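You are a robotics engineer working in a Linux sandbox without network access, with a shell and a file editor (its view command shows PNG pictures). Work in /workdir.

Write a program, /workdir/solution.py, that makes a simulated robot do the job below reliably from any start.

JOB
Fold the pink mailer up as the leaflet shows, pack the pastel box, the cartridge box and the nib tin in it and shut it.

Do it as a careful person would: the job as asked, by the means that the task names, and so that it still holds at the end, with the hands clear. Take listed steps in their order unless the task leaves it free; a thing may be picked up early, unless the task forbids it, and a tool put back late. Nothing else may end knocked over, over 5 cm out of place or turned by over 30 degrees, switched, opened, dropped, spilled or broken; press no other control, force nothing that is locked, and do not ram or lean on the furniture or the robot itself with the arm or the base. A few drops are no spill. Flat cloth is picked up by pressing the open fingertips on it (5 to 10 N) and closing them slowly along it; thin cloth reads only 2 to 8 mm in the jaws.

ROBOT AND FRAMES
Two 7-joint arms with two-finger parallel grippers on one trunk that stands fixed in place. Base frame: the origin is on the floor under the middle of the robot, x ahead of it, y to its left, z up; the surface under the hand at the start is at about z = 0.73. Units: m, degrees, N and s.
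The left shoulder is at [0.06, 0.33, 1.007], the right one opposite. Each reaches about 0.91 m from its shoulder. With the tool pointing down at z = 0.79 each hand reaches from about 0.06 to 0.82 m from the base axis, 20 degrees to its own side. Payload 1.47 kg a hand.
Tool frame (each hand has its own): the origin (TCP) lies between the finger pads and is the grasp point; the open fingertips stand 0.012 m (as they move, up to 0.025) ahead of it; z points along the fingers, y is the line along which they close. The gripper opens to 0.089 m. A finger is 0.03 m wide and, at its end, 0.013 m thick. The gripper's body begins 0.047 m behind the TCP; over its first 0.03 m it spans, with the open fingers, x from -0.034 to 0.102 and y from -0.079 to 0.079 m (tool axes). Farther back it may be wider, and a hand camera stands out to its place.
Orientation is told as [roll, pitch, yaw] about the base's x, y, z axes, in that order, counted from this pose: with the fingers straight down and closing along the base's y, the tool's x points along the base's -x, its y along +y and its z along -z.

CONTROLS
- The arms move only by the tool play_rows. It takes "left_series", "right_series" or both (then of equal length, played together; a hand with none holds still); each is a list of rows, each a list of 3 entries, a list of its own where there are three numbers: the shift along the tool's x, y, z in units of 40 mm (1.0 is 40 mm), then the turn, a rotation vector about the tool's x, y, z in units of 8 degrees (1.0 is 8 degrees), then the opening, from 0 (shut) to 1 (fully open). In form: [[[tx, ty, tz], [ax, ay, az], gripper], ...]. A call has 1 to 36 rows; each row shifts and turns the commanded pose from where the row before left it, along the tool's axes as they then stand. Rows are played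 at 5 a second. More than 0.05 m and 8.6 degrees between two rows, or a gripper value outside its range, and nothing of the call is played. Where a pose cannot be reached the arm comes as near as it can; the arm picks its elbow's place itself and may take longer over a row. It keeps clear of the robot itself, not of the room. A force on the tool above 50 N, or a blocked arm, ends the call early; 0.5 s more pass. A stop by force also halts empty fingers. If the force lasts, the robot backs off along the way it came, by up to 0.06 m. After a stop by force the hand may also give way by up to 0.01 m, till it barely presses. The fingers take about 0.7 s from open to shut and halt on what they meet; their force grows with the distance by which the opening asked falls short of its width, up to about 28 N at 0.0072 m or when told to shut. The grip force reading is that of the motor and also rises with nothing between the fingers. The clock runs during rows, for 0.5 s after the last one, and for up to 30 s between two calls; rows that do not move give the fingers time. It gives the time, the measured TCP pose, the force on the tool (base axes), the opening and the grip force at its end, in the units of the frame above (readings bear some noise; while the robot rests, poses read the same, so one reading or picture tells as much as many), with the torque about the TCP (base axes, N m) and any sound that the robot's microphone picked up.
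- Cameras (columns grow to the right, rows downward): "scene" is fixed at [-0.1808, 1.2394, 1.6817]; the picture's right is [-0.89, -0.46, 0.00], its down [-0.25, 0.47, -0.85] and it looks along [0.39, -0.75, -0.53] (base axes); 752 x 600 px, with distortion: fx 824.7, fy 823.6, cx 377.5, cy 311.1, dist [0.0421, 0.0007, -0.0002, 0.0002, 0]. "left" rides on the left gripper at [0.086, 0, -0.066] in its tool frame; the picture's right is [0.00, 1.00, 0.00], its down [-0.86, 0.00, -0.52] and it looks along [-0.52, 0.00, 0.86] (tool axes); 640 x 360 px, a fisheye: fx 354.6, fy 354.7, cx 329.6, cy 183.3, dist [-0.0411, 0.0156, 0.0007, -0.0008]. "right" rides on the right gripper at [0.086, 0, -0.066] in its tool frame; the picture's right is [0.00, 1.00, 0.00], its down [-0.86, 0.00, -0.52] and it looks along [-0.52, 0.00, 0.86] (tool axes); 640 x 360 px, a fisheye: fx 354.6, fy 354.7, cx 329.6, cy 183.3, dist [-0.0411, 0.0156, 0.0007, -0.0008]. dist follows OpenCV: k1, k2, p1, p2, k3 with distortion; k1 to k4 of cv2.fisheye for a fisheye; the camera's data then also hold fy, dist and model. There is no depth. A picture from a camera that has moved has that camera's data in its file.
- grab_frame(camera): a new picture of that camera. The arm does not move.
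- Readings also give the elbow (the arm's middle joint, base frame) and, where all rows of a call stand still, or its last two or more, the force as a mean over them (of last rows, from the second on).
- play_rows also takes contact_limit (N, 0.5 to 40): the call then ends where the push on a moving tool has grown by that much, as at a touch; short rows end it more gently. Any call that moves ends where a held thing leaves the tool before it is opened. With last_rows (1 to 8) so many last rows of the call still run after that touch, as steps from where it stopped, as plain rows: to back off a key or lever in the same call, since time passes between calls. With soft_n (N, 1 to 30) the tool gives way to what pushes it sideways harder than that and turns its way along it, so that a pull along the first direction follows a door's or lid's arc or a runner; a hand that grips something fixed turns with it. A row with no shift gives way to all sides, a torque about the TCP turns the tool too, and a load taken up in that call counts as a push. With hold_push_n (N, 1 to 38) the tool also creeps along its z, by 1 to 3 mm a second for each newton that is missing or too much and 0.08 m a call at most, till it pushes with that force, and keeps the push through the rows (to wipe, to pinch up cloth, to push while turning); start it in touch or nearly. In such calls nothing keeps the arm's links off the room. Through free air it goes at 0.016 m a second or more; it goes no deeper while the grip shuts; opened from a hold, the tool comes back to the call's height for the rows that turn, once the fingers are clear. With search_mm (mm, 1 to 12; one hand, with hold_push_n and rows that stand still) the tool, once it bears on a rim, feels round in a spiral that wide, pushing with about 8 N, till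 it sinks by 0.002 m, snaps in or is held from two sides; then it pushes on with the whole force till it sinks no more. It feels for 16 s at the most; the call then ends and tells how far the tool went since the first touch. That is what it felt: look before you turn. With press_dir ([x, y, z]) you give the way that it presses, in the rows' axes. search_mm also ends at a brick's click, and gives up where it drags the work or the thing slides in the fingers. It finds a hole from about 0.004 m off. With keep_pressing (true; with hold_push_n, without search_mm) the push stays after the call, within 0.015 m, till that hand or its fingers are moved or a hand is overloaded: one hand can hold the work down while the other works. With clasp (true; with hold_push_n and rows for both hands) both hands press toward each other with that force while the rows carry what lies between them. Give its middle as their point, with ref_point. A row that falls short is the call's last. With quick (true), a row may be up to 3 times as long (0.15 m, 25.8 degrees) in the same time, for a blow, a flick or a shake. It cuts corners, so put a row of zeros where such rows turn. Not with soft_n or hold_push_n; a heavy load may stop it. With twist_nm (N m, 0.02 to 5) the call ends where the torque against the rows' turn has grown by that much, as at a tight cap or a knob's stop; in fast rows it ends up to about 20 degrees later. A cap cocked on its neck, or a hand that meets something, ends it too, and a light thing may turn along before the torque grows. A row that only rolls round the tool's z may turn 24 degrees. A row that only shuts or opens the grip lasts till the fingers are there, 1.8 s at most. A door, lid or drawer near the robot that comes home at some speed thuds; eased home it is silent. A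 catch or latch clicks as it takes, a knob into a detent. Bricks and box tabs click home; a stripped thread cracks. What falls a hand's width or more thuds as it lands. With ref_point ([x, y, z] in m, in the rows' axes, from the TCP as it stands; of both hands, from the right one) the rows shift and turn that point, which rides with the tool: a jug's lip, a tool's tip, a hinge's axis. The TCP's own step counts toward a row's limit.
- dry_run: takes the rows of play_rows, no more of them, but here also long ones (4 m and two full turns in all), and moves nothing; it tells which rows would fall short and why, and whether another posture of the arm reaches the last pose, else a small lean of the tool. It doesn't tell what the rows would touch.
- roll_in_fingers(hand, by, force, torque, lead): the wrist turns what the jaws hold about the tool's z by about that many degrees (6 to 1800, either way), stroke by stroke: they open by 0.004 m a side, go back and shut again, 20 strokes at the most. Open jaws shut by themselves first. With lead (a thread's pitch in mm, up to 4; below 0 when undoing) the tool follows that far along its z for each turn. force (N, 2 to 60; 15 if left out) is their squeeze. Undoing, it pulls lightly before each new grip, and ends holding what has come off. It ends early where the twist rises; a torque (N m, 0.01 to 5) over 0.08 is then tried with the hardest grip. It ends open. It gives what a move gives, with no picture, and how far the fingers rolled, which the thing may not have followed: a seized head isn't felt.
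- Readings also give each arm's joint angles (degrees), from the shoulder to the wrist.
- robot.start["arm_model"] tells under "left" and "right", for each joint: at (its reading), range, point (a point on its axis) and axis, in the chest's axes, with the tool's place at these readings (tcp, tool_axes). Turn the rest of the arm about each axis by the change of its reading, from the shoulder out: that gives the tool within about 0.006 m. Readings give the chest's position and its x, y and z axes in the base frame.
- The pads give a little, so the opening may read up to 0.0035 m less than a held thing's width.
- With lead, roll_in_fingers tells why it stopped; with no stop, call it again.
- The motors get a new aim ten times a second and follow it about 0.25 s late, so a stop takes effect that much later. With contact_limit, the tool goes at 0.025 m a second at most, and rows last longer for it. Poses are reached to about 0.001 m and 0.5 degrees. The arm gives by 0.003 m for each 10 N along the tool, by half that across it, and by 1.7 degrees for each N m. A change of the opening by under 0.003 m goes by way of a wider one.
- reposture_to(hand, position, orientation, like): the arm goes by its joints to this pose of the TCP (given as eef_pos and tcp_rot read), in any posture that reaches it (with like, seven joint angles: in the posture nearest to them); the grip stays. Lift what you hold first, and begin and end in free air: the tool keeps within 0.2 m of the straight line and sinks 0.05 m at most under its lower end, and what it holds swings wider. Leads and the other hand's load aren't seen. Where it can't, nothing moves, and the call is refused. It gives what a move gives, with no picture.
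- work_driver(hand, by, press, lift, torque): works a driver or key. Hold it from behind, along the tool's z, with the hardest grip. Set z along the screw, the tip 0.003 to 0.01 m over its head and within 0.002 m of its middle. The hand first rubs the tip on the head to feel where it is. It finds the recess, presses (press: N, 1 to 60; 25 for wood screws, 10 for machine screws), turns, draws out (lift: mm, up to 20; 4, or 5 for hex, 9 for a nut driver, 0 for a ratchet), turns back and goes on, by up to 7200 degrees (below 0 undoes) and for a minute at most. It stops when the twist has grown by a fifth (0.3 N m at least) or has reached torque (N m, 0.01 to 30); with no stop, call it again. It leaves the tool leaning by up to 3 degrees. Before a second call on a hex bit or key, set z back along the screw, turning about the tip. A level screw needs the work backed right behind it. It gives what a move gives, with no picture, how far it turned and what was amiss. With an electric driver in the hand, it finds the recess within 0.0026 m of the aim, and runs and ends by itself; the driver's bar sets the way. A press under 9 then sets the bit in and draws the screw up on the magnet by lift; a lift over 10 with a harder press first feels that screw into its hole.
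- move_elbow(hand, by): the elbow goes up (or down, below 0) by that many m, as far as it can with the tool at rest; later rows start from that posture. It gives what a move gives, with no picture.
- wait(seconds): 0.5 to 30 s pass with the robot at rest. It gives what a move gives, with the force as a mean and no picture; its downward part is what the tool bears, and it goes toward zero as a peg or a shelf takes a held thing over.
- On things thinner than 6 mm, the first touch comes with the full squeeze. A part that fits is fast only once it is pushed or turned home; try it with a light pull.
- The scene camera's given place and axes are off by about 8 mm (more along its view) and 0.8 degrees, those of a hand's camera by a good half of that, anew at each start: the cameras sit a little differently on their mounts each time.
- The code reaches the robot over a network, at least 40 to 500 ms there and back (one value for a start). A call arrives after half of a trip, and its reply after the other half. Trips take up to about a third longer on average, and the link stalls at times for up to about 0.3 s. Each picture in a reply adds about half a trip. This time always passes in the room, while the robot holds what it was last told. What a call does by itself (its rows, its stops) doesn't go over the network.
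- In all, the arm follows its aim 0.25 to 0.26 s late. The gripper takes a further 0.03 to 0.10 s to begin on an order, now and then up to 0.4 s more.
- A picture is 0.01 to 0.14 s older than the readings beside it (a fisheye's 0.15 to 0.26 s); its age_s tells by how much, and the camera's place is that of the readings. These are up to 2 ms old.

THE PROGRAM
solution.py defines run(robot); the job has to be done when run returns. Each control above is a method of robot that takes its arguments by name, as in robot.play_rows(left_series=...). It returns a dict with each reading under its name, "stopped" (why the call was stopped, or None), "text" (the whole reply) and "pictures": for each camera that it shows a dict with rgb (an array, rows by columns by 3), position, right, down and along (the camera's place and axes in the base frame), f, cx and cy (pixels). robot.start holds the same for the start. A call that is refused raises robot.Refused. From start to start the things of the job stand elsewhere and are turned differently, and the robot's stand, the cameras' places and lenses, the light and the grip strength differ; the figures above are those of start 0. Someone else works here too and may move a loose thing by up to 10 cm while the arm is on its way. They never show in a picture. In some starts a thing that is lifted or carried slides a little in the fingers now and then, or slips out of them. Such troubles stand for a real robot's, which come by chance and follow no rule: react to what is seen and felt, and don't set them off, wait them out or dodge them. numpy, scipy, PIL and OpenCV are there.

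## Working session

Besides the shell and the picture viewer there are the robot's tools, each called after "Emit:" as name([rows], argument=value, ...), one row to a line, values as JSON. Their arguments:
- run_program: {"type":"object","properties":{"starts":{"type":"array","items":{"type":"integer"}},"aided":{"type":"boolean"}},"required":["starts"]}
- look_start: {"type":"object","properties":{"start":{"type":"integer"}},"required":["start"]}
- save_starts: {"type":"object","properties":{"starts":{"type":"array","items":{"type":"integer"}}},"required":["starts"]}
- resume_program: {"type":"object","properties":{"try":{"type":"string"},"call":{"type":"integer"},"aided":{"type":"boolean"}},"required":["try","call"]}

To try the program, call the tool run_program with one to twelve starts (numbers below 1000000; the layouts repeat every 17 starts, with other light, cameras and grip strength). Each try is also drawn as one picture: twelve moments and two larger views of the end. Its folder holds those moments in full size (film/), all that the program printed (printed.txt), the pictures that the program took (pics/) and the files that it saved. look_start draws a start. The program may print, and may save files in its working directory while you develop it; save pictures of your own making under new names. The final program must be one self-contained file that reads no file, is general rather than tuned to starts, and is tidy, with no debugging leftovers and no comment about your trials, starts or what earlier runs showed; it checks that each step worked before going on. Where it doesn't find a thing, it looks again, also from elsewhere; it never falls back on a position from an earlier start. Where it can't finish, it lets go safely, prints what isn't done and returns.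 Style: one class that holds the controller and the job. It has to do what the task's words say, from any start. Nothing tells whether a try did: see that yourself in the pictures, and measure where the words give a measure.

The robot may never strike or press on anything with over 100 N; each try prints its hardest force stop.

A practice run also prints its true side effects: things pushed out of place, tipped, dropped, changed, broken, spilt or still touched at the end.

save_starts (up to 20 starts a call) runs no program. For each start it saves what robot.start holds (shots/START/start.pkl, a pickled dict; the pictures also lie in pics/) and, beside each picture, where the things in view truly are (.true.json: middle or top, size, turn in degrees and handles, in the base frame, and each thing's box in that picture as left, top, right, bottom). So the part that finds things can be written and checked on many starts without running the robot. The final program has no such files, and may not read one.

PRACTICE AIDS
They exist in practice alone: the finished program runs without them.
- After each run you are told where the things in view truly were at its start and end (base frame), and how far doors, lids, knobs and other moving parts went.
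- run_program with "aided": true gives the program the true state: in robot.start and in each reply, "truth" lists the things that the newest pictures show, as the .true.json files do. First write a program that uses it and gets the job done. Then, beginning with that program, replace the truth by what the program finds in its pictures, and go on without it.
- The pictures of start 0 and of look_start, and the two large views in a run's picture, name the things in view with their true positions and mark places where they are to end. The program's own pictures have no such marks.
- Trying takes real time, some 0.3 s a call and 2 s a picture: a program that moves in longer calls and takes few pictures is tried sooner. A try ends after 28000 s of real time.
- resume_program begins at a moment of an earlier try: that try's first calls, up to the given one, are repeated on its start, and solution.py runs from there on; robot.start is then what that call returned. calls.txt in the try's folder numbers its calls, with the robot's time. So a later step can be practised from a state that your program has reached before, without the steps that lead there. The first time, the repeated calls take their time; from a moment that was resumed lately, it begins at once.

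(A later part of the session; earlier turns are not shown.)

```bash
cd /workdir; sed -n 60,260p runs/112_start0/log.txt | cut -c1-210 | sed -n 20,150p
```

```text
  84 l t=202 fly:377<fold_walls:1127 tip=[-139.2  -70.3  197.9] err=[ 0.8 -0.3  0.7] F=[-0.4 -0.4  0.3] gap=88.6 q=[-3, -49, 44, 150, 34, 73, 144] el=1224 oF=[ 0.  -0.1 -0. ]
SEE 85 l fold_walls:1127 [325.2 -27.5 -88.8] err [ 0.2 -0.8  0. ] q=0.83/0.2 fw=74/75 rfe=/-7 lfe=/-7
  86 r t=205 fly:377<slide_box:925 tip=[ 30.4 -55.3  70.9] err=[ 0.5 -0.3  0.9] F=[-0.8  0.1 -0.3] gap=50.1 q=[-101, 10, 152, 154, -8, 36, 147] el=1306 oF=[0.6 0.4 0.7]
  87 r t=209 slide_box:926<bring_box:1118 tip=[ 29.3 -48.   22.2] err=[-0.7  1.1  0.4] F=[ 0.2 -0.1  3.4] gap=3.0 q=[-97, -1, 149, 154, 1, 26, 139] el=1300 oF=[ 0.1 -0.  -0.1]
  88 r t=211 slide_box:927<bring_box:1118 tip=[25.5 17.3 22.2] err=[-1.3  0.   0.4] F=[ 0.  -0.1  0.2] gap=3.0 q=[-100, -10, 146, 144, 12, 28, 126] el=1291 oF=[-0.3  0.1  0. ]
  89 r t=214 slide_box:928<bring_box:1118 tip=[28.5 18.  88.7] err=[ 1.7  0.8 -1.3] F=[ 0.4 -0.3 -0.7] gap=43.9 q=[-96, 3, 140, 143, -3, 40, 136] el=1301 oF=[-1.1  0.3 -0.4]
  90 r t=216 fly:377<bring_box:1119 tip=[139.8 -73.4 193.8] err=[-0.2 -3.4 -3.3] F=[ 0.7 -0.4  0.1] gap=88.5 q=[-117, 35, 152, 150, -17, 63, 173] el=1273 oF=[ 0.  -0.   0.2]
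SEE 91 r bring_box:1119<fold_walls:1128 [391.7 -23.5 -89.8] err [ 0.4 -0.6  0. ] q=0.83/0.2 fw=73/75 rfe=/-7 lfe=/-7
  92 l t=221 fly:377<hold:387 tip=[-44.8  25.1  19.7] err=[ 0.3  0.2 -2.9] F=[ 0.   0.7 -0.2] gap=12.7 q=[-28, 33, 57, 137, -10, 18, 123] el=1238 oF=[-0.7  0.1 -0.4]
  93 l t=224 hold:388<pin_floor:867 tip=[-43.6  29.6   6.9] err=[2.2 5.4 9.4] F=[-1.   0.8 20.4] gap=13.4 q=[-24, 34, 54, 137, -11, 15, 123] el=1233 oF=[-0.1 -0.2  0.1]
  94 l t=225 hold:392<pin_floor:867 tip=[-43.6  29.7   6.9] err=[ 2.5  5.3 11.8] F=[-0.8  0.7 25.9] gap=13.9 q=[-24, 34, 53, 137, -11, 15, 123] el=1231 oF=[-0.5 -0.1  0.6]
  95 l t=226 hold:392<pin_floor:867 tip=[-43.6  29.7   6.8] err=[ 2.7  5.1 12.4] F=[ 0.3  0.3 25.7] gap=13.9 q=[-24, 34, 53, 137, -11, 15, 123] el=1231 oF=[0.2 0.1 0.7]
  96 r t=228 fly:377<fold_walls:1130 tip=[139.6 -72.6 194.5] err=[-0.3 -2.6 -2.6] F=[ 0.   0.2 -0. ] gap=88.5 q=[-117, 35, 152, 150, -17, 63, 173] el=1276 oF=[-0.9  0.8 25.5]
SEE 97 r fold_walls:1130 [390.4 -23.8 -89.5] err [ 0.4 -0.6  0.2] q=0.79/0.2 fw=73/75 lfe=/-7
  98 r t=233 fly:377<meet_edge:854 tip=[110.3  68.4  20.2] err=[ 0.2 -2.6 -0.3] F=[ 0.3 -0.5 -0.1] gap=56.3 q=[-104, -24, 130, 133, 39, 36, -4] el=1257 oF=[-0.7  0.2 28. ]
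  99 r t=236 meet_edge:855<pinch_ear:897 tip=[111.3  70.6   1.7] err=[ 1.  -0.1  2. ] F=[ 0.3 -1.8  6.7] gap=57.3 q=[-106, -28, 133, 132, 43, 34, -7] el=1249 oF=[-1.1 -0.3 28.4]
  100 r t=238 meet_edge:856<pinch_ear:897 tip=[101.7  72.    2. ] err=[2.3 1.3 2.3] F=[ 3.  -0.7  5.9] gap=57.5 q=[-105, -28, 133, 131, 43, 35, -6] el=1246 oF=[-1.3 -0.2 28.2]
  101 r t=240 meet_edge:863<pinch_ear:897 tip=[100.4  72.2   2. ] err=[3.3 1.5 1.6] F=[ 5.9 -1.   4. ] gap=57.9 q=[-105, -29, 133, 131, 43, 35, -6] el=1249 oF=[-1.  -0.2 28.2]
  102 r t=244 pinch_ear:898<fold_walls:1131 tip=[60.4 71.  22.2] err=[ 0.4 -0.4  0.4] F=[ 1.1 -0.5  0.3] gap=55.9 q=[-125, -46, 140, 95, 39, 82, 0] el=1182 oF=[-2.  -1.5 29.3]
  103 r t=247 pinch_ear:901<fold_walls:1131 tip=[84.7 70.3 20.8] err=[-0.3 -0.6  0.9] F=[1.3 0.5 1.8] gap=2.9 q=[-124, -46, 138, 96, 37, 83, 0] el=1182 oF=[-1.2 -0.4 28.1]
!  104 left let_go:872<fold_walls:1132 stopped in row 7 (left hand): the held thing left the tool; the commanded pose is now the measured one
  104 l t=249 let_go:872<fold_walls:1132 tip=[-42.8  30.4   9.9] err=[0. 0. 0.] F=[-0.1  0.3  0.4] gap=11.9 q=[-25, 34, 54, 137, -12, 16, 124] el=1233 oF=[-0.  -1.8  3. ]
  105 r t=250 let_go:872<fold_walls:1132 tip=[84.6 70.9 21. ] err=[-0.4  0.1  1.1] F=[-0.1 -3.1  3.5] gap=3.3 q=[-125, -46, 140, 96, 36, 82, 0] el=1185 oF=[0.  0.6 0.8]
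  106 l t=251 let_go:872<fold_walls:1132 tip=[-44.5  30.9  74.9] err=[-0.8 -0.6 -1.8] F=[-0.4  0.1 -0.1] gap=11.6 q=[-39, 27, 71, 137, -5, 25, 122] el=1261 oF=[-0.3  0.7  3.4]
  107 l t=255 fly:377<hold:387 tip=[-171.9   -1.    23. ] err=[ 0.1 -0.8  0.4] F=[-0.5  0.5  0.3] gap=0.2 q=[-21, 4, 47, 153, 22, 21, 95] el=1296 oF=[-0.6 -1.7  3.4]
  108 l t=257 hold:388<fold_walls:1133 tip=[-173.2   -1.     5.3] err=[-0.3  0.5  7.7] F=[-1.6 -7.9 23.6] gap=0.2 q=[-19, 9, 43, 153, 16, 17, 99] el=1289 oF=[-0.3  0.3  3.4]
  109 l t=258 hold:392<fold_walls:1133 tip=[-173.1   -1.     5.2] err=[0.1 2.3 9.1] F=[-0.1 -6.5 27.1] gap=0.2 q=[-19, 9, 44, 153, 16, 16, 99] el=1290 oF=[0.2 0.6 2.6]
  110 l t=260 hold:392<fold_walls:1133 tip=[-173.1   -1.     5.2] err=[0.1 3.8 9.4] F=[-1.  -4.3 25.7] gap=0.2 q=[-19, 9, 44, 153, 16, 16, 99] el=1290 oF=[0.6 0.6 3. ]
  111 r t=268 crank_back:914<fold_walls:1134 tip=[101.5  33.4  22. ] err=[1.8 0.2 2.2] F=[0.3 4.2 1.1] gap=7.7 q=[-149, -41, 145, 145, -72, -68, -75] el=1200 oF=[ 0.4 -2.5 23.8]
  112 r t=271 crank_back:915<fold_walls:1134 tip=[103.2  48.   23.1] err=[-0.1  1.3  0. ] F=[-0.7 -1.  -3.1] gap=3.2 q=[-158, -58, 147, 117, -91, -84, -8] el=1127 oF=[-2.3 -2.5 25.2]
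  113 r t=274 crank_back:918<fold_walls:1134 tip=[215.3  48.4 243.6] err=[-0.1 -0.1  3.9] F=[-0.8  0.5 -0.1] gap=30.0 q=[-169, -30, 141, 110, -117, -95, 14] el=1241 oF=[-1.7 -2.7 24.4]
  114 r t=278 crank_back:919<fold_walls:1134 tip=[250.    0.1 230. ] err=[-0.   0.1 -0. ] F=[-0.5  0.3 -0.4] gap=30.0 q=[8, -26, 1, 139, 1, 67, 98] el=1291 oF=[-0.9 -1.6 25.6]
  115 r t=281 fly:377<fold_walls:1136 tip=[139.  -72.8 196.8] err=[-1.  -2.8 -0.4] F=[-0.3 -0.2  0. ] gap=88.6 q=[9, -33, 22, 150, 13, 62, 146] el=1280 oF=[-1.  -2.1 25. ]
SEE 116 r fold_walls:1136 [390.  -24.2 -89.9] err [ 0.2 -1.1  0.4] q=0.74/0.3 fw=73/75 bw=72/74 l=6/ rfe=/-7 rbe=5/ lfe=/-7 lbe=/-5
  117 l t=284 let_go:872<fold_walls:1137 tip=[-172.7   -0.7   75.3] err=[1.1 0.6 0.1] F=[-0.  -0.5  0.7] gap=0.2 q=[-25, -10, 50, 151, 33, 35, 90] el=1300 oF=[ 1.   0.4 -0.1]
  118 l t=287 fly:377<fold_walls:1138 tip=[-140.8  -71.9  199.6] err=[-0.7 -1.9  2.4] F=[ 0.1 -0.6  0.5] gap=88.8 q=[-18, -40, 50, 143, 32, 69, 137] el=1255 oF=[ 0.1 -0.1 -0.2]
SEE 119 l fold_walls:1138 [390.3 -24.  -90.2] err [-0.  -0.7 -0.2] q=0.79/0.2 fw=74/ bw=69/ l=15/ rfe=/-7 rbe=7/6 lfe=/-7
  120 r t=290 fly:377<slide_box:925 tip=[ 29.2 -55.7  71.6] err=[-0.7 -0.7  1.7] F=[-0.3 -0.   1.1] gap=49.4 q=[14, -1, 32, 144, 1, 36, 134] el=1298 oF=[ 0.  -0.1  0. ]
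  121 r t=294 slide_box:926<bring_box:1118 tip=[ 29.9 -49.8  23.1] err=[-0.  -0.7  1.3] F=[-0.4 -0.2  2.5] gap=2.8 q=[14, 8, 29, 145, -8, 28, 140] el=1291 oF=[0.1 0.1 0.1]
  122 r t=296 slide_box:927<bring_box:1118 tip=[29.9 40.8 23.4] err=[-0.  -0.   1.6] F=[0.  0.1 2.1] gap=2.8 q=[13, 19, 24, 130, -13, 34, 136] el=1268 oF=[ 0.2  0.3 -0.1]
  123 r t=299 slide_box:928<bring_box:1118 tip=[29.7 42.1 91.1] err=[-0.3  1.3  1.1] F=[ 0.4  0.2 -0.1] gap=43.9 q=[11, 10, 26, 128, -7, 44, 132] el=1289 oF=[-0.2 -0.5  0.2]
  124 r t=302 fly:377<bring_box:1119 tip=[138.1 -70.5 196.2] err=[-1.9 -0.5 -1. ] F=[ 0.2 -0.2  0.5] gap=88.7 q=[5, -15, 20, 136, 6, 58, 146] el=1303 oF=[ 0.3 -0.2 -0.1]
SEE 125 r bring_box:1119<fold_walls:1139 [479.2 -23.6 -89.9] err [-0.4 -0.8  0.1] q=0.78/0.2 fw=73/75 bw=67/70 l=15/0 rfe=/-7 rbe=5/6 lfe=/-7
MARK after fold_walls call 126 t 303.7 wall 244
  127 l t=307 fly:377<hold:387 tip=[-46.9  -8.5  21.2] err=[-1.8 -0.4 -1.4] F=[-0.1 -0.5 -1. ] gap=11.5 q=[-27, 38, 55, 130, -25, 19, 132] el=1217 oF=[ 1.2 -0.8  0. ]
  128 l t=310 hold:388<pin_floor:867 tip=[-45.6  -8.1   8.5] err=[ 0.4  1.1 10.9] F=[-4.5 -5.2 26.8] gap=12.8 q=[-25, 40, 52, 130, -26, 17, 132] el=1215 oF=[-0.4 -0.9  0. ]
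  129 l t=311 hold:392<pin_floor:867 tip=[-45.6  -8.2   8.6] err=[ 1.4  2.2 11.4] F=[-2.  -3.2 24.4] gap=12.6 q=[-25, 39, 52, 130, -26, 16, 132] el=1215 oF=[0.3 0.3 0.9]
  130 l t=313 hold:392<pin_floor:867 tip=[-45.5  -8.3   8.6] err=[ 1.9  2.9 12.6] F=[-0.9 -1.8 25.4] gap=12.1 q=[-25, 39, 52, 130, -26, 16, 132] el=1215 oF=[-0.3 -0.1  0. ]
  131 r t=315 fly:377<fold_ears:1144 tip=[138.4 -70.5 197.5] err=[-1.6 -0.5  0.3] F=[-0.2 -0.2 -0.1] gap=88.7 q=[5, -15, 20, 136, 6, 58, 146] el=1303 oF=[-1.1 -1.8 25.4]
SEE 132 r fold_ears:1144 [478.9 -24.6 -89.7] err [ 0.1 -2.1  0.4] q=0.72/0.3 fw=74/75 bw=67/70 l=2/0 rfe=/-7 rbe=4/ lfe=/-7 lbe=/-5
  133 r t=319 fly:377<fold_back_ear:935 tip=[163.7  75.4  23.3] err=[-0.3 -0.6 -0.7] F=[-0.4 -0.9 -0.3] gap=0.0 q=[-14, 27, 23, 121, 25, 34, 75] el=1250 oF=[-0.8 -1.2 25.8]
  134 r t=323 fold_back_ear:937<fold_ears:1145 tip=[70.6 34.3 14.7] err=[ 1.6  0.3 -0.3] F=[ 0.  -0.8  0.5] gap=0.0 q=[-9, 24, 35, 135, 43, 6, 69] el=1256 oF=[-0.9 -1.5 25.2]
  135 r t=326 fold_back_ear:938<fold_ears:1145 tip=[153.9  -0.8  29.2] err=[-0.1 -0.8 -0.8] F=[0.8 0.1 0.3] gap=0.0 q=[-32, 15, 49, 145, 52, 11, 53] el=1279 oF=[-1.5 -1.8 26.3]
  136 r t=329 fly:377<fold_ears:1147 tip=[140.3 -71.1 197.8] err=[ 0.3 -1.1  0.6] F=[ 0.  -0.4  0.1] gap=88.6 q=[-4, -16, 28, 136, 9, 58, 143] el=1299 oF=[-2.  -2.2 27.5]
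SEE 137 r fold_ears:1147 [479.2 -24.5 -89.6] err [ 0.1 -1.7  0.5] q=0.75/0.3 fw=74/75 bw=55/61 l=0/0 rfe=/-7 rbe=91/79 lfe=/-7 lbe=/-5
  138 r t=333 fly:377<fold_front_ear:946 tip=[ 118.6 -121.2   48.9] err=[ 0.5 -0.2 -1. ] F=[ 0.2 -0.  -0.2] gap=49.9 q=[2, -4, 30, 153, 4, 31, 119] el=1301 oF=[-1.2 -2.  26.5]
  139 r t=337 fold_front_ear:947<fold_ears:1148 tip=[ 64.8 -47.   21.7] err=[ 3.8 -2.6 -0.2] F=[ 5.3 -1.9  0.8] gap=13.4 q=[7, 16, 25, 134, -14, 32, 132] el=1272 oF=[-2.1  0.1 27. ]
  140 r t=340 fold_front_ear:949<fold_ears:1148 tip=[134.8 -40.4  23.7] err=[-0.2 -0.4  1.7] F=[-0.3 -0.3  0.3] gap=38.0 q=[-1, 12, 24, 140, -9, 30, 120] el=1281 oF=[-0.7 -0.2 26.6]
  141 r t=342 fly:377<fold_ears:1150 tip=[142.9  38.1 197.8] err=[ 2.9 -1.9  0.6] F=[0.2 0.1 0.3] gap=88.8 q=[-4, 5, 24, 116, -2, 59, 91] el=1294 oF=[-1.1 -0.3 26.4]
SEE 142 r fold_ears:1150 [484.7 -24.2 -87.5] err [ 0.4 -0.4 -0. ] q=0.92/0.2 fw=73/75 bw=61/61 l=0/0 rfe=94/92 rbe=78/ lfe=/-7 lbe=/-5
  143 l t=346 let_go:872<fold_ears:1152 tip=[-48.3 -10.5  78.2] err=[-1.3 -0.1 -0.2] F=[-0.4 -0.2 -0.7] gap=11.5 q=[-38, 34, 67, 131, -21, 25, 130] el=1241 oF=[-0.3 -0.7  0.3]
  144 l t=348 fly:377<fold_ears:1153 tip=[-139.3  -70.8  196.6] err=[ 0.7 -0.7 -0.8] F=[-0.1 -0.3  0.4] gap=89.1 q=[-30, -18, 58, 131, 17, 60, 145] el=1296 oF=[0.2 0.3 0.1]
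SEE 145 l fold_ears:1153 [484.1 -23.4 -87.5] err [ 0.3 -0.7 -0.1] q=0.83/0.2 fw=74/ bw=57/ l=6/0 rfe=93/92 rbe=75/78 lfe=/-7
  146 r t=352 fly:377<hold:387 tip=[30.7 -7.7 24. ] err=[-1.3  0.4  1.4] F=[-0.4 -0.5 -0.7] gap=11.7 q=[-7, 24, 35, 131, 25, 22, 89] el=1260 oF=[ 0.1 -0.9  0.3]
  147 r t=355 hold:388<pin_floor:867 tip=[30.4 -7.   8.4] err=[-2.3  2.2 10.8] F=[ 0.  -5.9 24.7] gap=12.6 q=[-6, 26, 34, 131, 24, 19, 88] el=1250 oF=[-0.1  0.1 -0.1]
  148 r t=357 hold:392<pin_floor:867 tip=[30.7 -7.4  8.6] err=[-2.1  3.2 12.1] F=[-0.3 -4.  25.2] gap=11.3 q=[-6, 26, 34, 131, 24, 19, 88] el=1251 oF=[ 0.8  0.1 -0.4]
  149 r t=358 hold:392<pin_floor:867 tip=[30.7 -7.4  8.6] err=[-2.1  4.2 13. ] F=[ 1.4 -3.6 26.9] gap=11.3 q=[-6, 26, 34, 131, 24, 19, 88] el=1251 oF=[-0.6  1.1  0.1]
  150 l t=360 fly:377<fold_ears:1144 tip=[-140.2  -70.7  196.2] err=[-0.1 -0.6 -1.2] F=[-0.  -0.2  0.2] gap=89.1 q=[-30, -18, 58, 131, 18, 60, 145] el=1292 oF=[ 0.8 -4.  26.8]
SEE 151 l fold_ears:1144 [484.2 -23.3 -87.5] err [ 0.3 -0.8 -0.2] q=0.82/0.3 fw=74/75 bw=55/61 l=8/0 rfe=92/92 rbe=74/78 lfe=/-7
  152 l t=365 fly:377<fold_back_ear:935 tip=[-163.9   75.9   23.9] err=[ 0.1  0.  -0.1] F=[-0.1  0.  -0.5] gap=0.1 q=[-41, 42, 55, 122, -20, 29, 114] el=1207 oF=[ 1.3 -4.5 28. ]
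  153 l t=369 fold_back_ear:937<fold_ears:1145 tip=[-71.1  33.5  14.6] err=[-2.  -0.4 -0.3] F=[-0.6 -0.4  0.1] gap=0.1 q=[-15, 32, 38, 134, -22, 1, 131] el=1234 oF=[ 1.2 -4.1 27.1]
  154 l t=372 fold_back_ear:938<fold_ears:1145 tip=[-155.9   -0.7   29.2] err=[-1.8 -0.7 -0.7] F=[-0.3 -0.8 -0.4] gap=0.1 q=[-45, 27, 56, 147, -29, 1, 126] el=1252 oF=[ 0.2 -3.9 27.1]
  155 l t=375 fly:377<fold_ears:1147 tip=[-140.8  -69.4  197.5] err=[-0.9  0.6  0.3] F=[-0.2 -0.3  0.1] gap=88.7 q=[-41, -25, 66, 130, 26, 63, 138] el=1281 oF=[ 1.2 -4.  27.2]
SEE 156 l fold_ears:1147 [484.1 -23.3 -87.6] err [ 0.1 -1.8 -0.1] q=0.83/0.3 fw=74/75 bw=58/62 l=7/0 rfe=90/92 rbe=73/78 lfe=/-7 lbe=91/79
  157 l t=378 fly:377<fold_front_ear:946 tip=[-119.2 -120.9   50.7] err=[-1.2  0.2  0.8] F=[-0.4  0.3 -0.5] gap=49.9 q=[-60, -10, 100, 146, 18, 34, 118] el=1292 oF=[ 0.5 -3.5 27.9]
  158 l t=383 fold_front_ear:947<fold_ears:1148 tip=[-62.3 -45.2  21. ] err=[-1.2 -0.5 -0.9] F=[-3.2 -2.6 -0.2] gap=12.6 q=[-92, -31, 129, 124, 37, 42, 104] el=1240 oF=[ 1.4 -0.1 26.1]
  159 l t=385 fold_front_ear:949<fold_ears:1148 tip=[-135.3  -43.2   21.5] err=[-0.3 -3.1 -0.5] F=[0.4 0.2 0.7] gap=37.8 q=[-93, -25, 125, 134, 36, 37, 97] el=1259 oF=[ 2.4 -2.1 26.9]
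  160 l t=388 fly:377<fold_ears:1150 tip=[-141.7   38.4  195.2] err=[-1.7 -1.5 -2. ] F=[0.1 0.1 0.2] gap=88.7 q=[-94, -19, 113, 111, 20, 63, 83] el=1277 oF=[ 1.4 -1.7 25.7]
SEE 161 l fold_ears:1150 [488.5 -24.9 -89. ] err [ 0.9 -0.4  0.1] q=0.96/0.3 fw=73/75 bw=62/62 l=-0/0 rfe=90/92 rbe=78/78 lfe=93/92 lbe=77/79
MARK after fold_ears call 162 t 390.3 wall 318
  163 l t=393 fly:377<meet_edge:854 tip=[-229.9   -4.7   17.8] err=[-1.3  0.3 -0.9] F=[-0.3 -0.2  0.9] gap=0.1 q=[-108, -26, 126, 133, 36, 37, 81] el=1258 oF=[ 1.5 -1.3 27. ]
  164 l t=396 meet_edge:855<raise_side:959 tip=[-228.7   -5.    -0.2] err=[-0.   0.3  2.1] F=[-1.4  0.   4. ] gap=0.1 q=[-110, -29, 129, 133, 41, 35, 79] el=1248 oF=[ 1.6 -1.4 25.9]
  165 l t=398 meet_edge:856<raise_side:959 tip=[-221.8   -5.9   -0.1] err=[-4.  -0.5  2.2] F=[-6.  -2.8  6.8] gap=0.1 q=[-109, -29, 129, 132, 40, 36, 80] el=1242 oF=[ 1.3 -1.4 25.5]
  166 l t=400 meet_edge:863<raise_side:959 tip=[-221.7   -5.9   -0.1] err=[-5.6 -0.5  1.5] F=[-8.2 -3.3  7.8] gap=0.1 q=[-109, -29, 129, 132, 40, 36, 80] el=1245 oF=[ 1.2 -1.1 25.7]
  167 l t=401 meet_edge:863<raise_side:959 tip=[-221.7   -6.    -0. ] err=[-5.9 -0.6  0.7] F=[-8.1 -0.5  3.9] gap=0.1 q=[-108, -29, 129, 132, 40, 36, 80] el=1245 oF=[ 1.8 -1.2 25.5]
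  168 l t=407 raise_side:960<fold_sides:1156 tip=[-166.9   -6.2    0.9] err=[-4.7 -1.2 -0.7] F=[-6.2  0.   0.7] gap=0.1 q=[-106, -32, 131, 128, 40, 38, 87] el=1240 oF=[ 1.5 -0.7 26.3]
  169 l t=408 press:402<raise_side:963 tip=[-166.8   -6.1    0.8] err=[-6.3 -1.  -0.8] F=[-7.5 -2.1  0.8] gap=0.1 q=[-106, -32, 131, 128, 40, 38, 87] el=1239 oF=[ 1.8 -1.2 25.4]
  170 l t=410 press:402<raise_side:963 tip=[-166.7   -6.1    0.8] err=[-7.4 -1.  -0.8] F=[-8.8  0.3  1.3] gap=0.1 q=[-105, -32, 131, 128, 40, 38, 88] el=1237 oF=[ 2.1 -1.4 25.8]
  171 l t=414 raise_side:965<fold_sides:1156 tip=[-110.7   -5.8   44. ] err=[-0.5 -0.7 -0.9] F=[-0.3 -1.  -0.3] gap=0.1 q=[-98, -30, 127, 122, 35, 45, 97] el=1245 oF=[ 2.7 -1.2 25.6]
  172 l t=417 raise_side:967<fold_sides:1156 tip=[-228.5  -15.5  113. ] err=[ 1.5 -0.4  3. ] F=[-0.3  0.5  0.6] gap=0.1 q=[-80, -5, 96, 134, 7, 46, 103] el=1298 oF=[ 2.1 -1.3 25.8]
  173 l t=420 fly:377<fold_sides:1158 tip=[-135.8  -72.3  195.3] err=[ 4.2 -2.3 -1.9] F=[ 0.1 -0.3  0. ] gap=88.8 q=[-46, -28, 71, 129, 30, 64, 134] el=1273 oF=[ 1.8 -1.1 25.9]
SEE 174 l fold_sides:1158 [487.6 -25.2 -89.1] err [ 0.6 -1.4  0.2] q=0.87/0.6 fw=74/75 bw=59/62 l=-1/0 rfe=91/92 rbe=75/78 lfe=96/92 lbe=78/79 low=34/ lwt=34/ liw=81/
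  175 l t=425 fly:377<roll_side:1010 tip=[-202.9    4.2   62.1] err=[-0.6  0.2  0.3] F=[-0.2  0.8  0.3] gap=53.8 q=[-47, 30, 56, 163, -4, -40, 12] el=1246 oF=[ 2.8 -1.5 26.8]
  176 l t=430 roll_side:1013<fold_sides:1159 tip=[-72.   11.6  46.8] err=[-1.  -0.3  0.9] F=[-0.6 -1.6  1.4] gap=40.1 q=[30, 36, 29, 127, 78, -49, -36] el=1216 oF=[ 0.8 -1.6 25.4]
!  177 right let_go:872<fold_sides:1161 stopped in row 6 (right hand): the held thing left the tool; the commanded pose is now the measured one
  177 r t=432 let_go:872<fold_sides:1161 tip=[29.7 -7.3 11.7] err=[0. 0. 0.] F=[-1.  -0.7  0.8] gap=11.5 q=[-7, 26, 34, 131, 26, 19, 87] el=1253 oF=[-0.  -0.6  0.6]
  178 l t=433 let_go:872<fold_sides:1161 tip=[-71.1  12.1  45.6] err=[-0.1  0.1 -0.4] F=[-0.  -0.6  1.4] gap=40.3 q=[30, 36, 29, 127, 77, -49, -35] el=1217 oF=[1.2 0.3 0. ]
  179 r t=435 let_go:872<fold_sides:1161 tip=[29.2 -9.4 75. ] err=[-1.  -1.9 -3.2] F=[ 0.3 -0.   0.2] gap=11.5 q=[-8, 15, 35, 132, 27, 28, 90] el=1276 oF=[-0.4  0.2 -0.2]
  180 r t=438 fly:377<fold_sides:1162 tip=[136.8 -71.2 194.3] err=[-3.3 -1.1 -3. ] F=[ 0.2 -0.4  0.1] gap=88.9 q=[5, -13, 19, 135, 4, 58, 145] el=1303 oF=[ 0.2 -0.   0.2]
SEE 181 r fold_sides:1162 [487.3 -26.  -88.9] err [-0.3 -1.8  0.3] q=0.90/0.3 fw=74/75 bw=58/62 l=-2/0 rfe=90/92 rbe=75/78 lfe=94/88 lbe=79/88 low=69/87 lwt=74/8 liw=87/121
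  182 r t=443 fly:377<clamp_ears:978 tip=[196.3  18.3  99. ] err=[ 0.3 -1.6 -1. ] F=[-0.6 -0.4  0. ] gap=34.1 q=[8, 1, 6, 140, -6, 27, -162] el=1299 oF=[-0.8  0.7  1.3]
  183 r t=445 clamp_ears:979<fold_sides:1163 tip=[86.5 16.4 38.9] err=[ 0.4  0.5 -1.1] F=[ 0.3 -0.3  0.4] gap=34.1 q=[17, 16, 10, 132, -19, 24, -139] el=1273 oF=[ 0.2 -0.8  0. ]
  184 r t=450 clamp_ears:983<fold_sides:1163 tip=[86.3 19.4 21.5] err=[ 0.1 -0.6  0.2] F=[ 0.1 -0.1  0.2] gap=16.1 q=[19, 19, 7, 132, -22, 20, -135] el=1268 oF=[ 0.1 -0.   1.1]
  185 r t=454 clamp_ears:983<fold_sides:1163 tip=[ 85.5 -20.   20.6] err=[-0.7  0.1 -0.7] F=[-0.3  0.1  0.2] gap=16.1 q=[13, 18, 15, 130, -9, 33, -146] el=1266 oF=[ 0.5 -0.3  1.4]
  186 r t=457 clamp_ears:984<fold_sides:1163 tip=[85.9 -0.9 22.4] err=[-0.2 -0.9 -0.3] F=[ 0.8 -0.9  2.5] gap=3.4 q=[15, 18, 12, 131, -14, 27, -142] el=1270 oF=[-0.4  0.6  0.6]
  187 r t=459 clamp_ears:986<fold_sides:1163 tip=[85.6 -0.5 21.9] err=[-0.6 -0.5  7.2] F=[ 4.3 -5.5 18.2] gap=3.4 q=[15, 18, 12, 131, -15, 27, -142] el=1272 oF=[-0.5  0.7 -0. ]
  188 r t=460 clamp_ears:991<fold_sides:1163 tip=[85.5 -0.4 21.9] err=[-0.7 -0.4 10.1] F=[ 5.2 -7.5 22.6] gap=3.4 q=[15, 18, 12, 131, -15, 27, -142] el=1272 oF=[-0.3  0.9  0.3]
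  189 r t=462 clamp_ears:991<fold_sides:1163 tip=[85.4 -0.1 21.7] err=[-0.8 -0.2 12.9] F=[  6.3 -10.2  29. ] gap=3.4 q=[15, 18, 12, 131, -15, 26, -142] el=1268 oF=[-0.5  1.2  0.3]
  190 r t=464 clamp_ears:991<fold_sides:1163 tip=[85.5  0.1 21.6] err=[-0.6  0.  15.8] F=[  6.1 -11.6  32.2] gap=3.4 q=[15, 18, 12, 131, -15, 26, -142] el=1268 oF=[-0.5  1.   0.2]
  191 r t=466 clamp_ears:991<fold_sides:1163 tip=[85.5  0.6 21.4] err=[-0.6  0.4 18.6] F=[  6.9 -14.3  38.4] gap=3.4 q=[15, 18, 12, 131, -15, 26, -141] el=1268 oF=[-0.3  0.9  0.5]
  192 r t=468 clamp_ears:992<fold_sides:1163 tip=[85.7  2.8 21.5] err=[0.2 2.1 4.1] F=[ 3.  -2.1  6.9] gap=3.4 q=[15, 18, 12, 131, -16, 26, -141] el=1268 oF=[-0.5 -0.3  0.8]
  193 l t=471 latch_side:1018<fold_sides:1164 tip=[-85.   28.2  29.8] err=[ 0.6 -0.1  1.1] F=[ 0.7 -1.4  4.5] gap=11.1 q=[29, 38, 27, 128, 73, -48, -33] el=1211 oF=[0.6 0.1 6.9]
  194 l t=473 latch_side:1020<fold_sides:1164 tip=[-85.9  28.1  28.5] err=[-0.4  0.  -0.3] F=[ 1.3 -1.3  0.1] gap=11.7 q=[29, 38, 27, 128, 72, -48, -32] el=1209 oF=[-0.9  0.1  6.9]
  195 l t=476 latch_side:1022<fold_sides:1164 tip=[-85.6  30.   24.2] err=[-1.4  1.7 11.2] F=[-6.9 -5.5 21.4] gap=12.4 q=[29, 39, 26, 128, 71, -49, -30] el=1207 oF=[ 0.2 -1.5  8.6]
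  196 l t=477 latch_side:1022<fold_sides:1164 tip=[-85.6  30.1  24. ] err=[-1.3  1.9 14. ] F=[-9.8 -6.7 26. ] gap=12.0 q=[29, 39, 26, 128, 71, -49, -31] el=1207 oF=[-0.4  0.5  7.8]
  197 l t=479 latch_side:1022<fold_sides:1164 tip=[-85.6  30.2  23.7] err=[-1.2  2.  16.7] F=[-7.9 -5.3 30.6] gap=12.0 q=[29, 39, 26, 127, 71, -49, -31] el=1205 oF=[-0.7  0.1  8.6]
  198 l t=480 latch_side:1022<fold_sides:1164 tip=[-85.4  30.3  23.5] err=[-1.   2.1 19.6] F=[-8.5 -7.2 36. ] gap=12.0 q=[29, 39, 26, 127, 71, -49, -31] el=1205 oF=[0.4 0.3 7.8]
  199 l t=481 latch_side:1022<fold_sides:1164 tip=[-85.2  30.3  23.3] err=[-0.9  2.2 21.4] F=[-7.4 -7.7 40.1] gap=12.0 q=[29, 39, 26, 127, 72, -48, -31] el=1205 oF=[0.  1.8 5.3]
  200 l t=485 latch_side:1025<fold_sides:1164 tip=[-188.5  -21.9  202. ] err=[ 3.4 -1.9  2. ] F=[-0.3  0.2 -0.1] gap=23.9 q=[19, -7, 29, 139, 119, -32, -81] el=1302 oF=[-0.6 -0.2  6.2]
  201 l t=490 latch_side:1027<fold_sides:1164 tip=[-250.    -0.1  229.6] err=[-0.1 -0.  -0.4] F=[0.2 0.2 0.8] gap=23.9 q=[12, -7, 2, 122, 0, 65, 105] el=1306 oF=[-0.6  0.   6.6]
  202 l t=493 fly:377<fold_sides:1166 tip=[-141.3  -67.6  196.3] err=[-1.2  2.4 -1. ] F=[ 0.2 -0.1 -0.1] gap=88.9 q=[17, -8, 14, 131, 2, 58, 156] el=1305 oF=[-1.   1.1  6.3]
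SEE 203 l fold_sides:1166 [489.6 -22.5 -85.6] err [ 0.6 -1.6  0.3] q=0.94/0.4 fw=77/78 bw=74/76 l=1/0 rfe=90/87 rbe=74/79 lfe=100/ lbe=88/ low=80/ lwt=83/30 liw=97/75
  204 r t=497 unclamp:996<fold_sides:1167 tip=[195.5  -7.7 122. ] err=[-1.3 -3.1  0.8] F=[-0.3  0.7  0.3] gap=23.9 q=[4, -1, 11, 135, -2, 39, -165] el=1304 oF=[-0.7  0.4 -0.8]
  205 r t=502 fly:377<fold_sides:1168 tip=[138.8 -70.4 195.7] err=[-1.3 -0.3 -1.6] F=[ 0.  -0.2  0.2] gap=88.9 q=[0, -11, 23, 133, 5, 58, 141] el=1303 oF=[ 0.1 -0.   0.2]
SEE 206 r fold_sides:1168 [489.  -21.9 -85.7] err [-0.2 -2.   0.4] q=0.92/0.3 fw=75/ bw=73/ l=5/ rfe=90/87 rbe=75/78 lfe=95/88 lbe=85/79 low=61/51 lwt=24/30 liw=84/75
  207 l t=506 fly:377<hold:387 tip=[-27.   -7.6  21.9] err=[ 1.   0.4 -0.7] F=[-0.1  0.4  1.2] gap=11.7 q=[11, 25, 24, 127, 20, 20, 108] el=1253 oF=[-0.1 -0.1 -1.1]
  208 l t=509 hold:388<pin_floor:867 tip=[-27.2  -6.9   7.7] err=[ 1.8  2.1 10.1] F=[-0.6 -2.  15.3] gap=12.0 q=[11, 27, 23, 127, 20, 17, 107] el=1249 oF=[ 0.4  0.5 -0.9]
  209 l t=510 hold:392<pin_floor:867 tip=[-27.1  -6.8   7.5] err=[ 2.   2.7 14.2] F=[-4.3 -5.4 28. ] gap=12.5 q=[11, 27, 23, 127, 20, 17, 107] el=1247 oF=[-0.4  0.9 -0.3]
  210 l t=511 hold:392<pin_floor:867 tip=[-27.1  -6.8   7.7] err=[ 3.1  3.9 14.3] F=[-2.  -3.4 25.3] gap=11.9 q=[11, 27, 23, 127, 20, 16, 107] el=1244 oF=[ 0.4  0.6 -0.3]
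  211 r t=514 fly:377<fold_sides:1170 tip=[138.9 -71.  196.5] err=[-1.2 -0.9 -0.8] F=[-0.1  0.1 -0.1] gap=88.9 q=[0, -11, 23, 133, 5, 58, 141] el=1304 oF=[-1.5 -2.8 25.6]
SEE 212 r fold_sides:1170 [489.5 -22.2 -85.8] err [ 0.2 -1.9  0.5] q=0.96/0.3 fw=75/75 bw=71/74 l=11/0 rfe=90/87 rbe=75/78 lfe=91/88 lbe=85/79 low=56/48 lwt=24/31 liw=75/84
```

```bash
cd /workdir; ls runs | head -50; ls runs/109*; ls runs/091* 
```

```text
002_start0
003_start0
004_start0
005_start0
006_start0
007_start0
008_start0
009_start0
010_start0
011_start0
012_start0
013_start0
014_start0
015_start0
016_start0
017_start0
018_start0
019_start0
020_start0
021_start0
022_start0
023_start0
024_start0
025_start0
026_start0
027_start0
028_start0
029_start0
030_start0
031_start0
032_start0
033_start0
034_start0
035_start0
036_start0
037_start0
038_start0
039_start0
040_start0
041_start0
042_start0
043_start0
044_start0
045_start0
046_start0
047_start0
048_start0
049_start0
050_start0
051_start0
calls.txt
film.png
log.txt
printed.txt
solution.py
calls.txt
film.png
log.txt
printed.txt
solution.py
```

```bash
cd /workdir; for r in 088 089 090 091 092 093 094 095; do echo == $r; wc -l runs/${r}_*/log.txt; done; grep -n -i -E "fw|front wall" runs/091*/log.txt | cut -c1-230 | head -60
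```

```text
== 088
6 runs/088_start0/log.txt
== 089
49 runs/089_start0/log.txt
== 090
8 runs/090_start0/log.txt
== 091
47 runs/091_start0/log.txt
== 092
7 runs/092_start0/log.txt
== 093
13 runs/093_start0/log.txt
== 094
9 runs/094_start0/log.txt
== 095
29 runs/095_start0/log.txt
```

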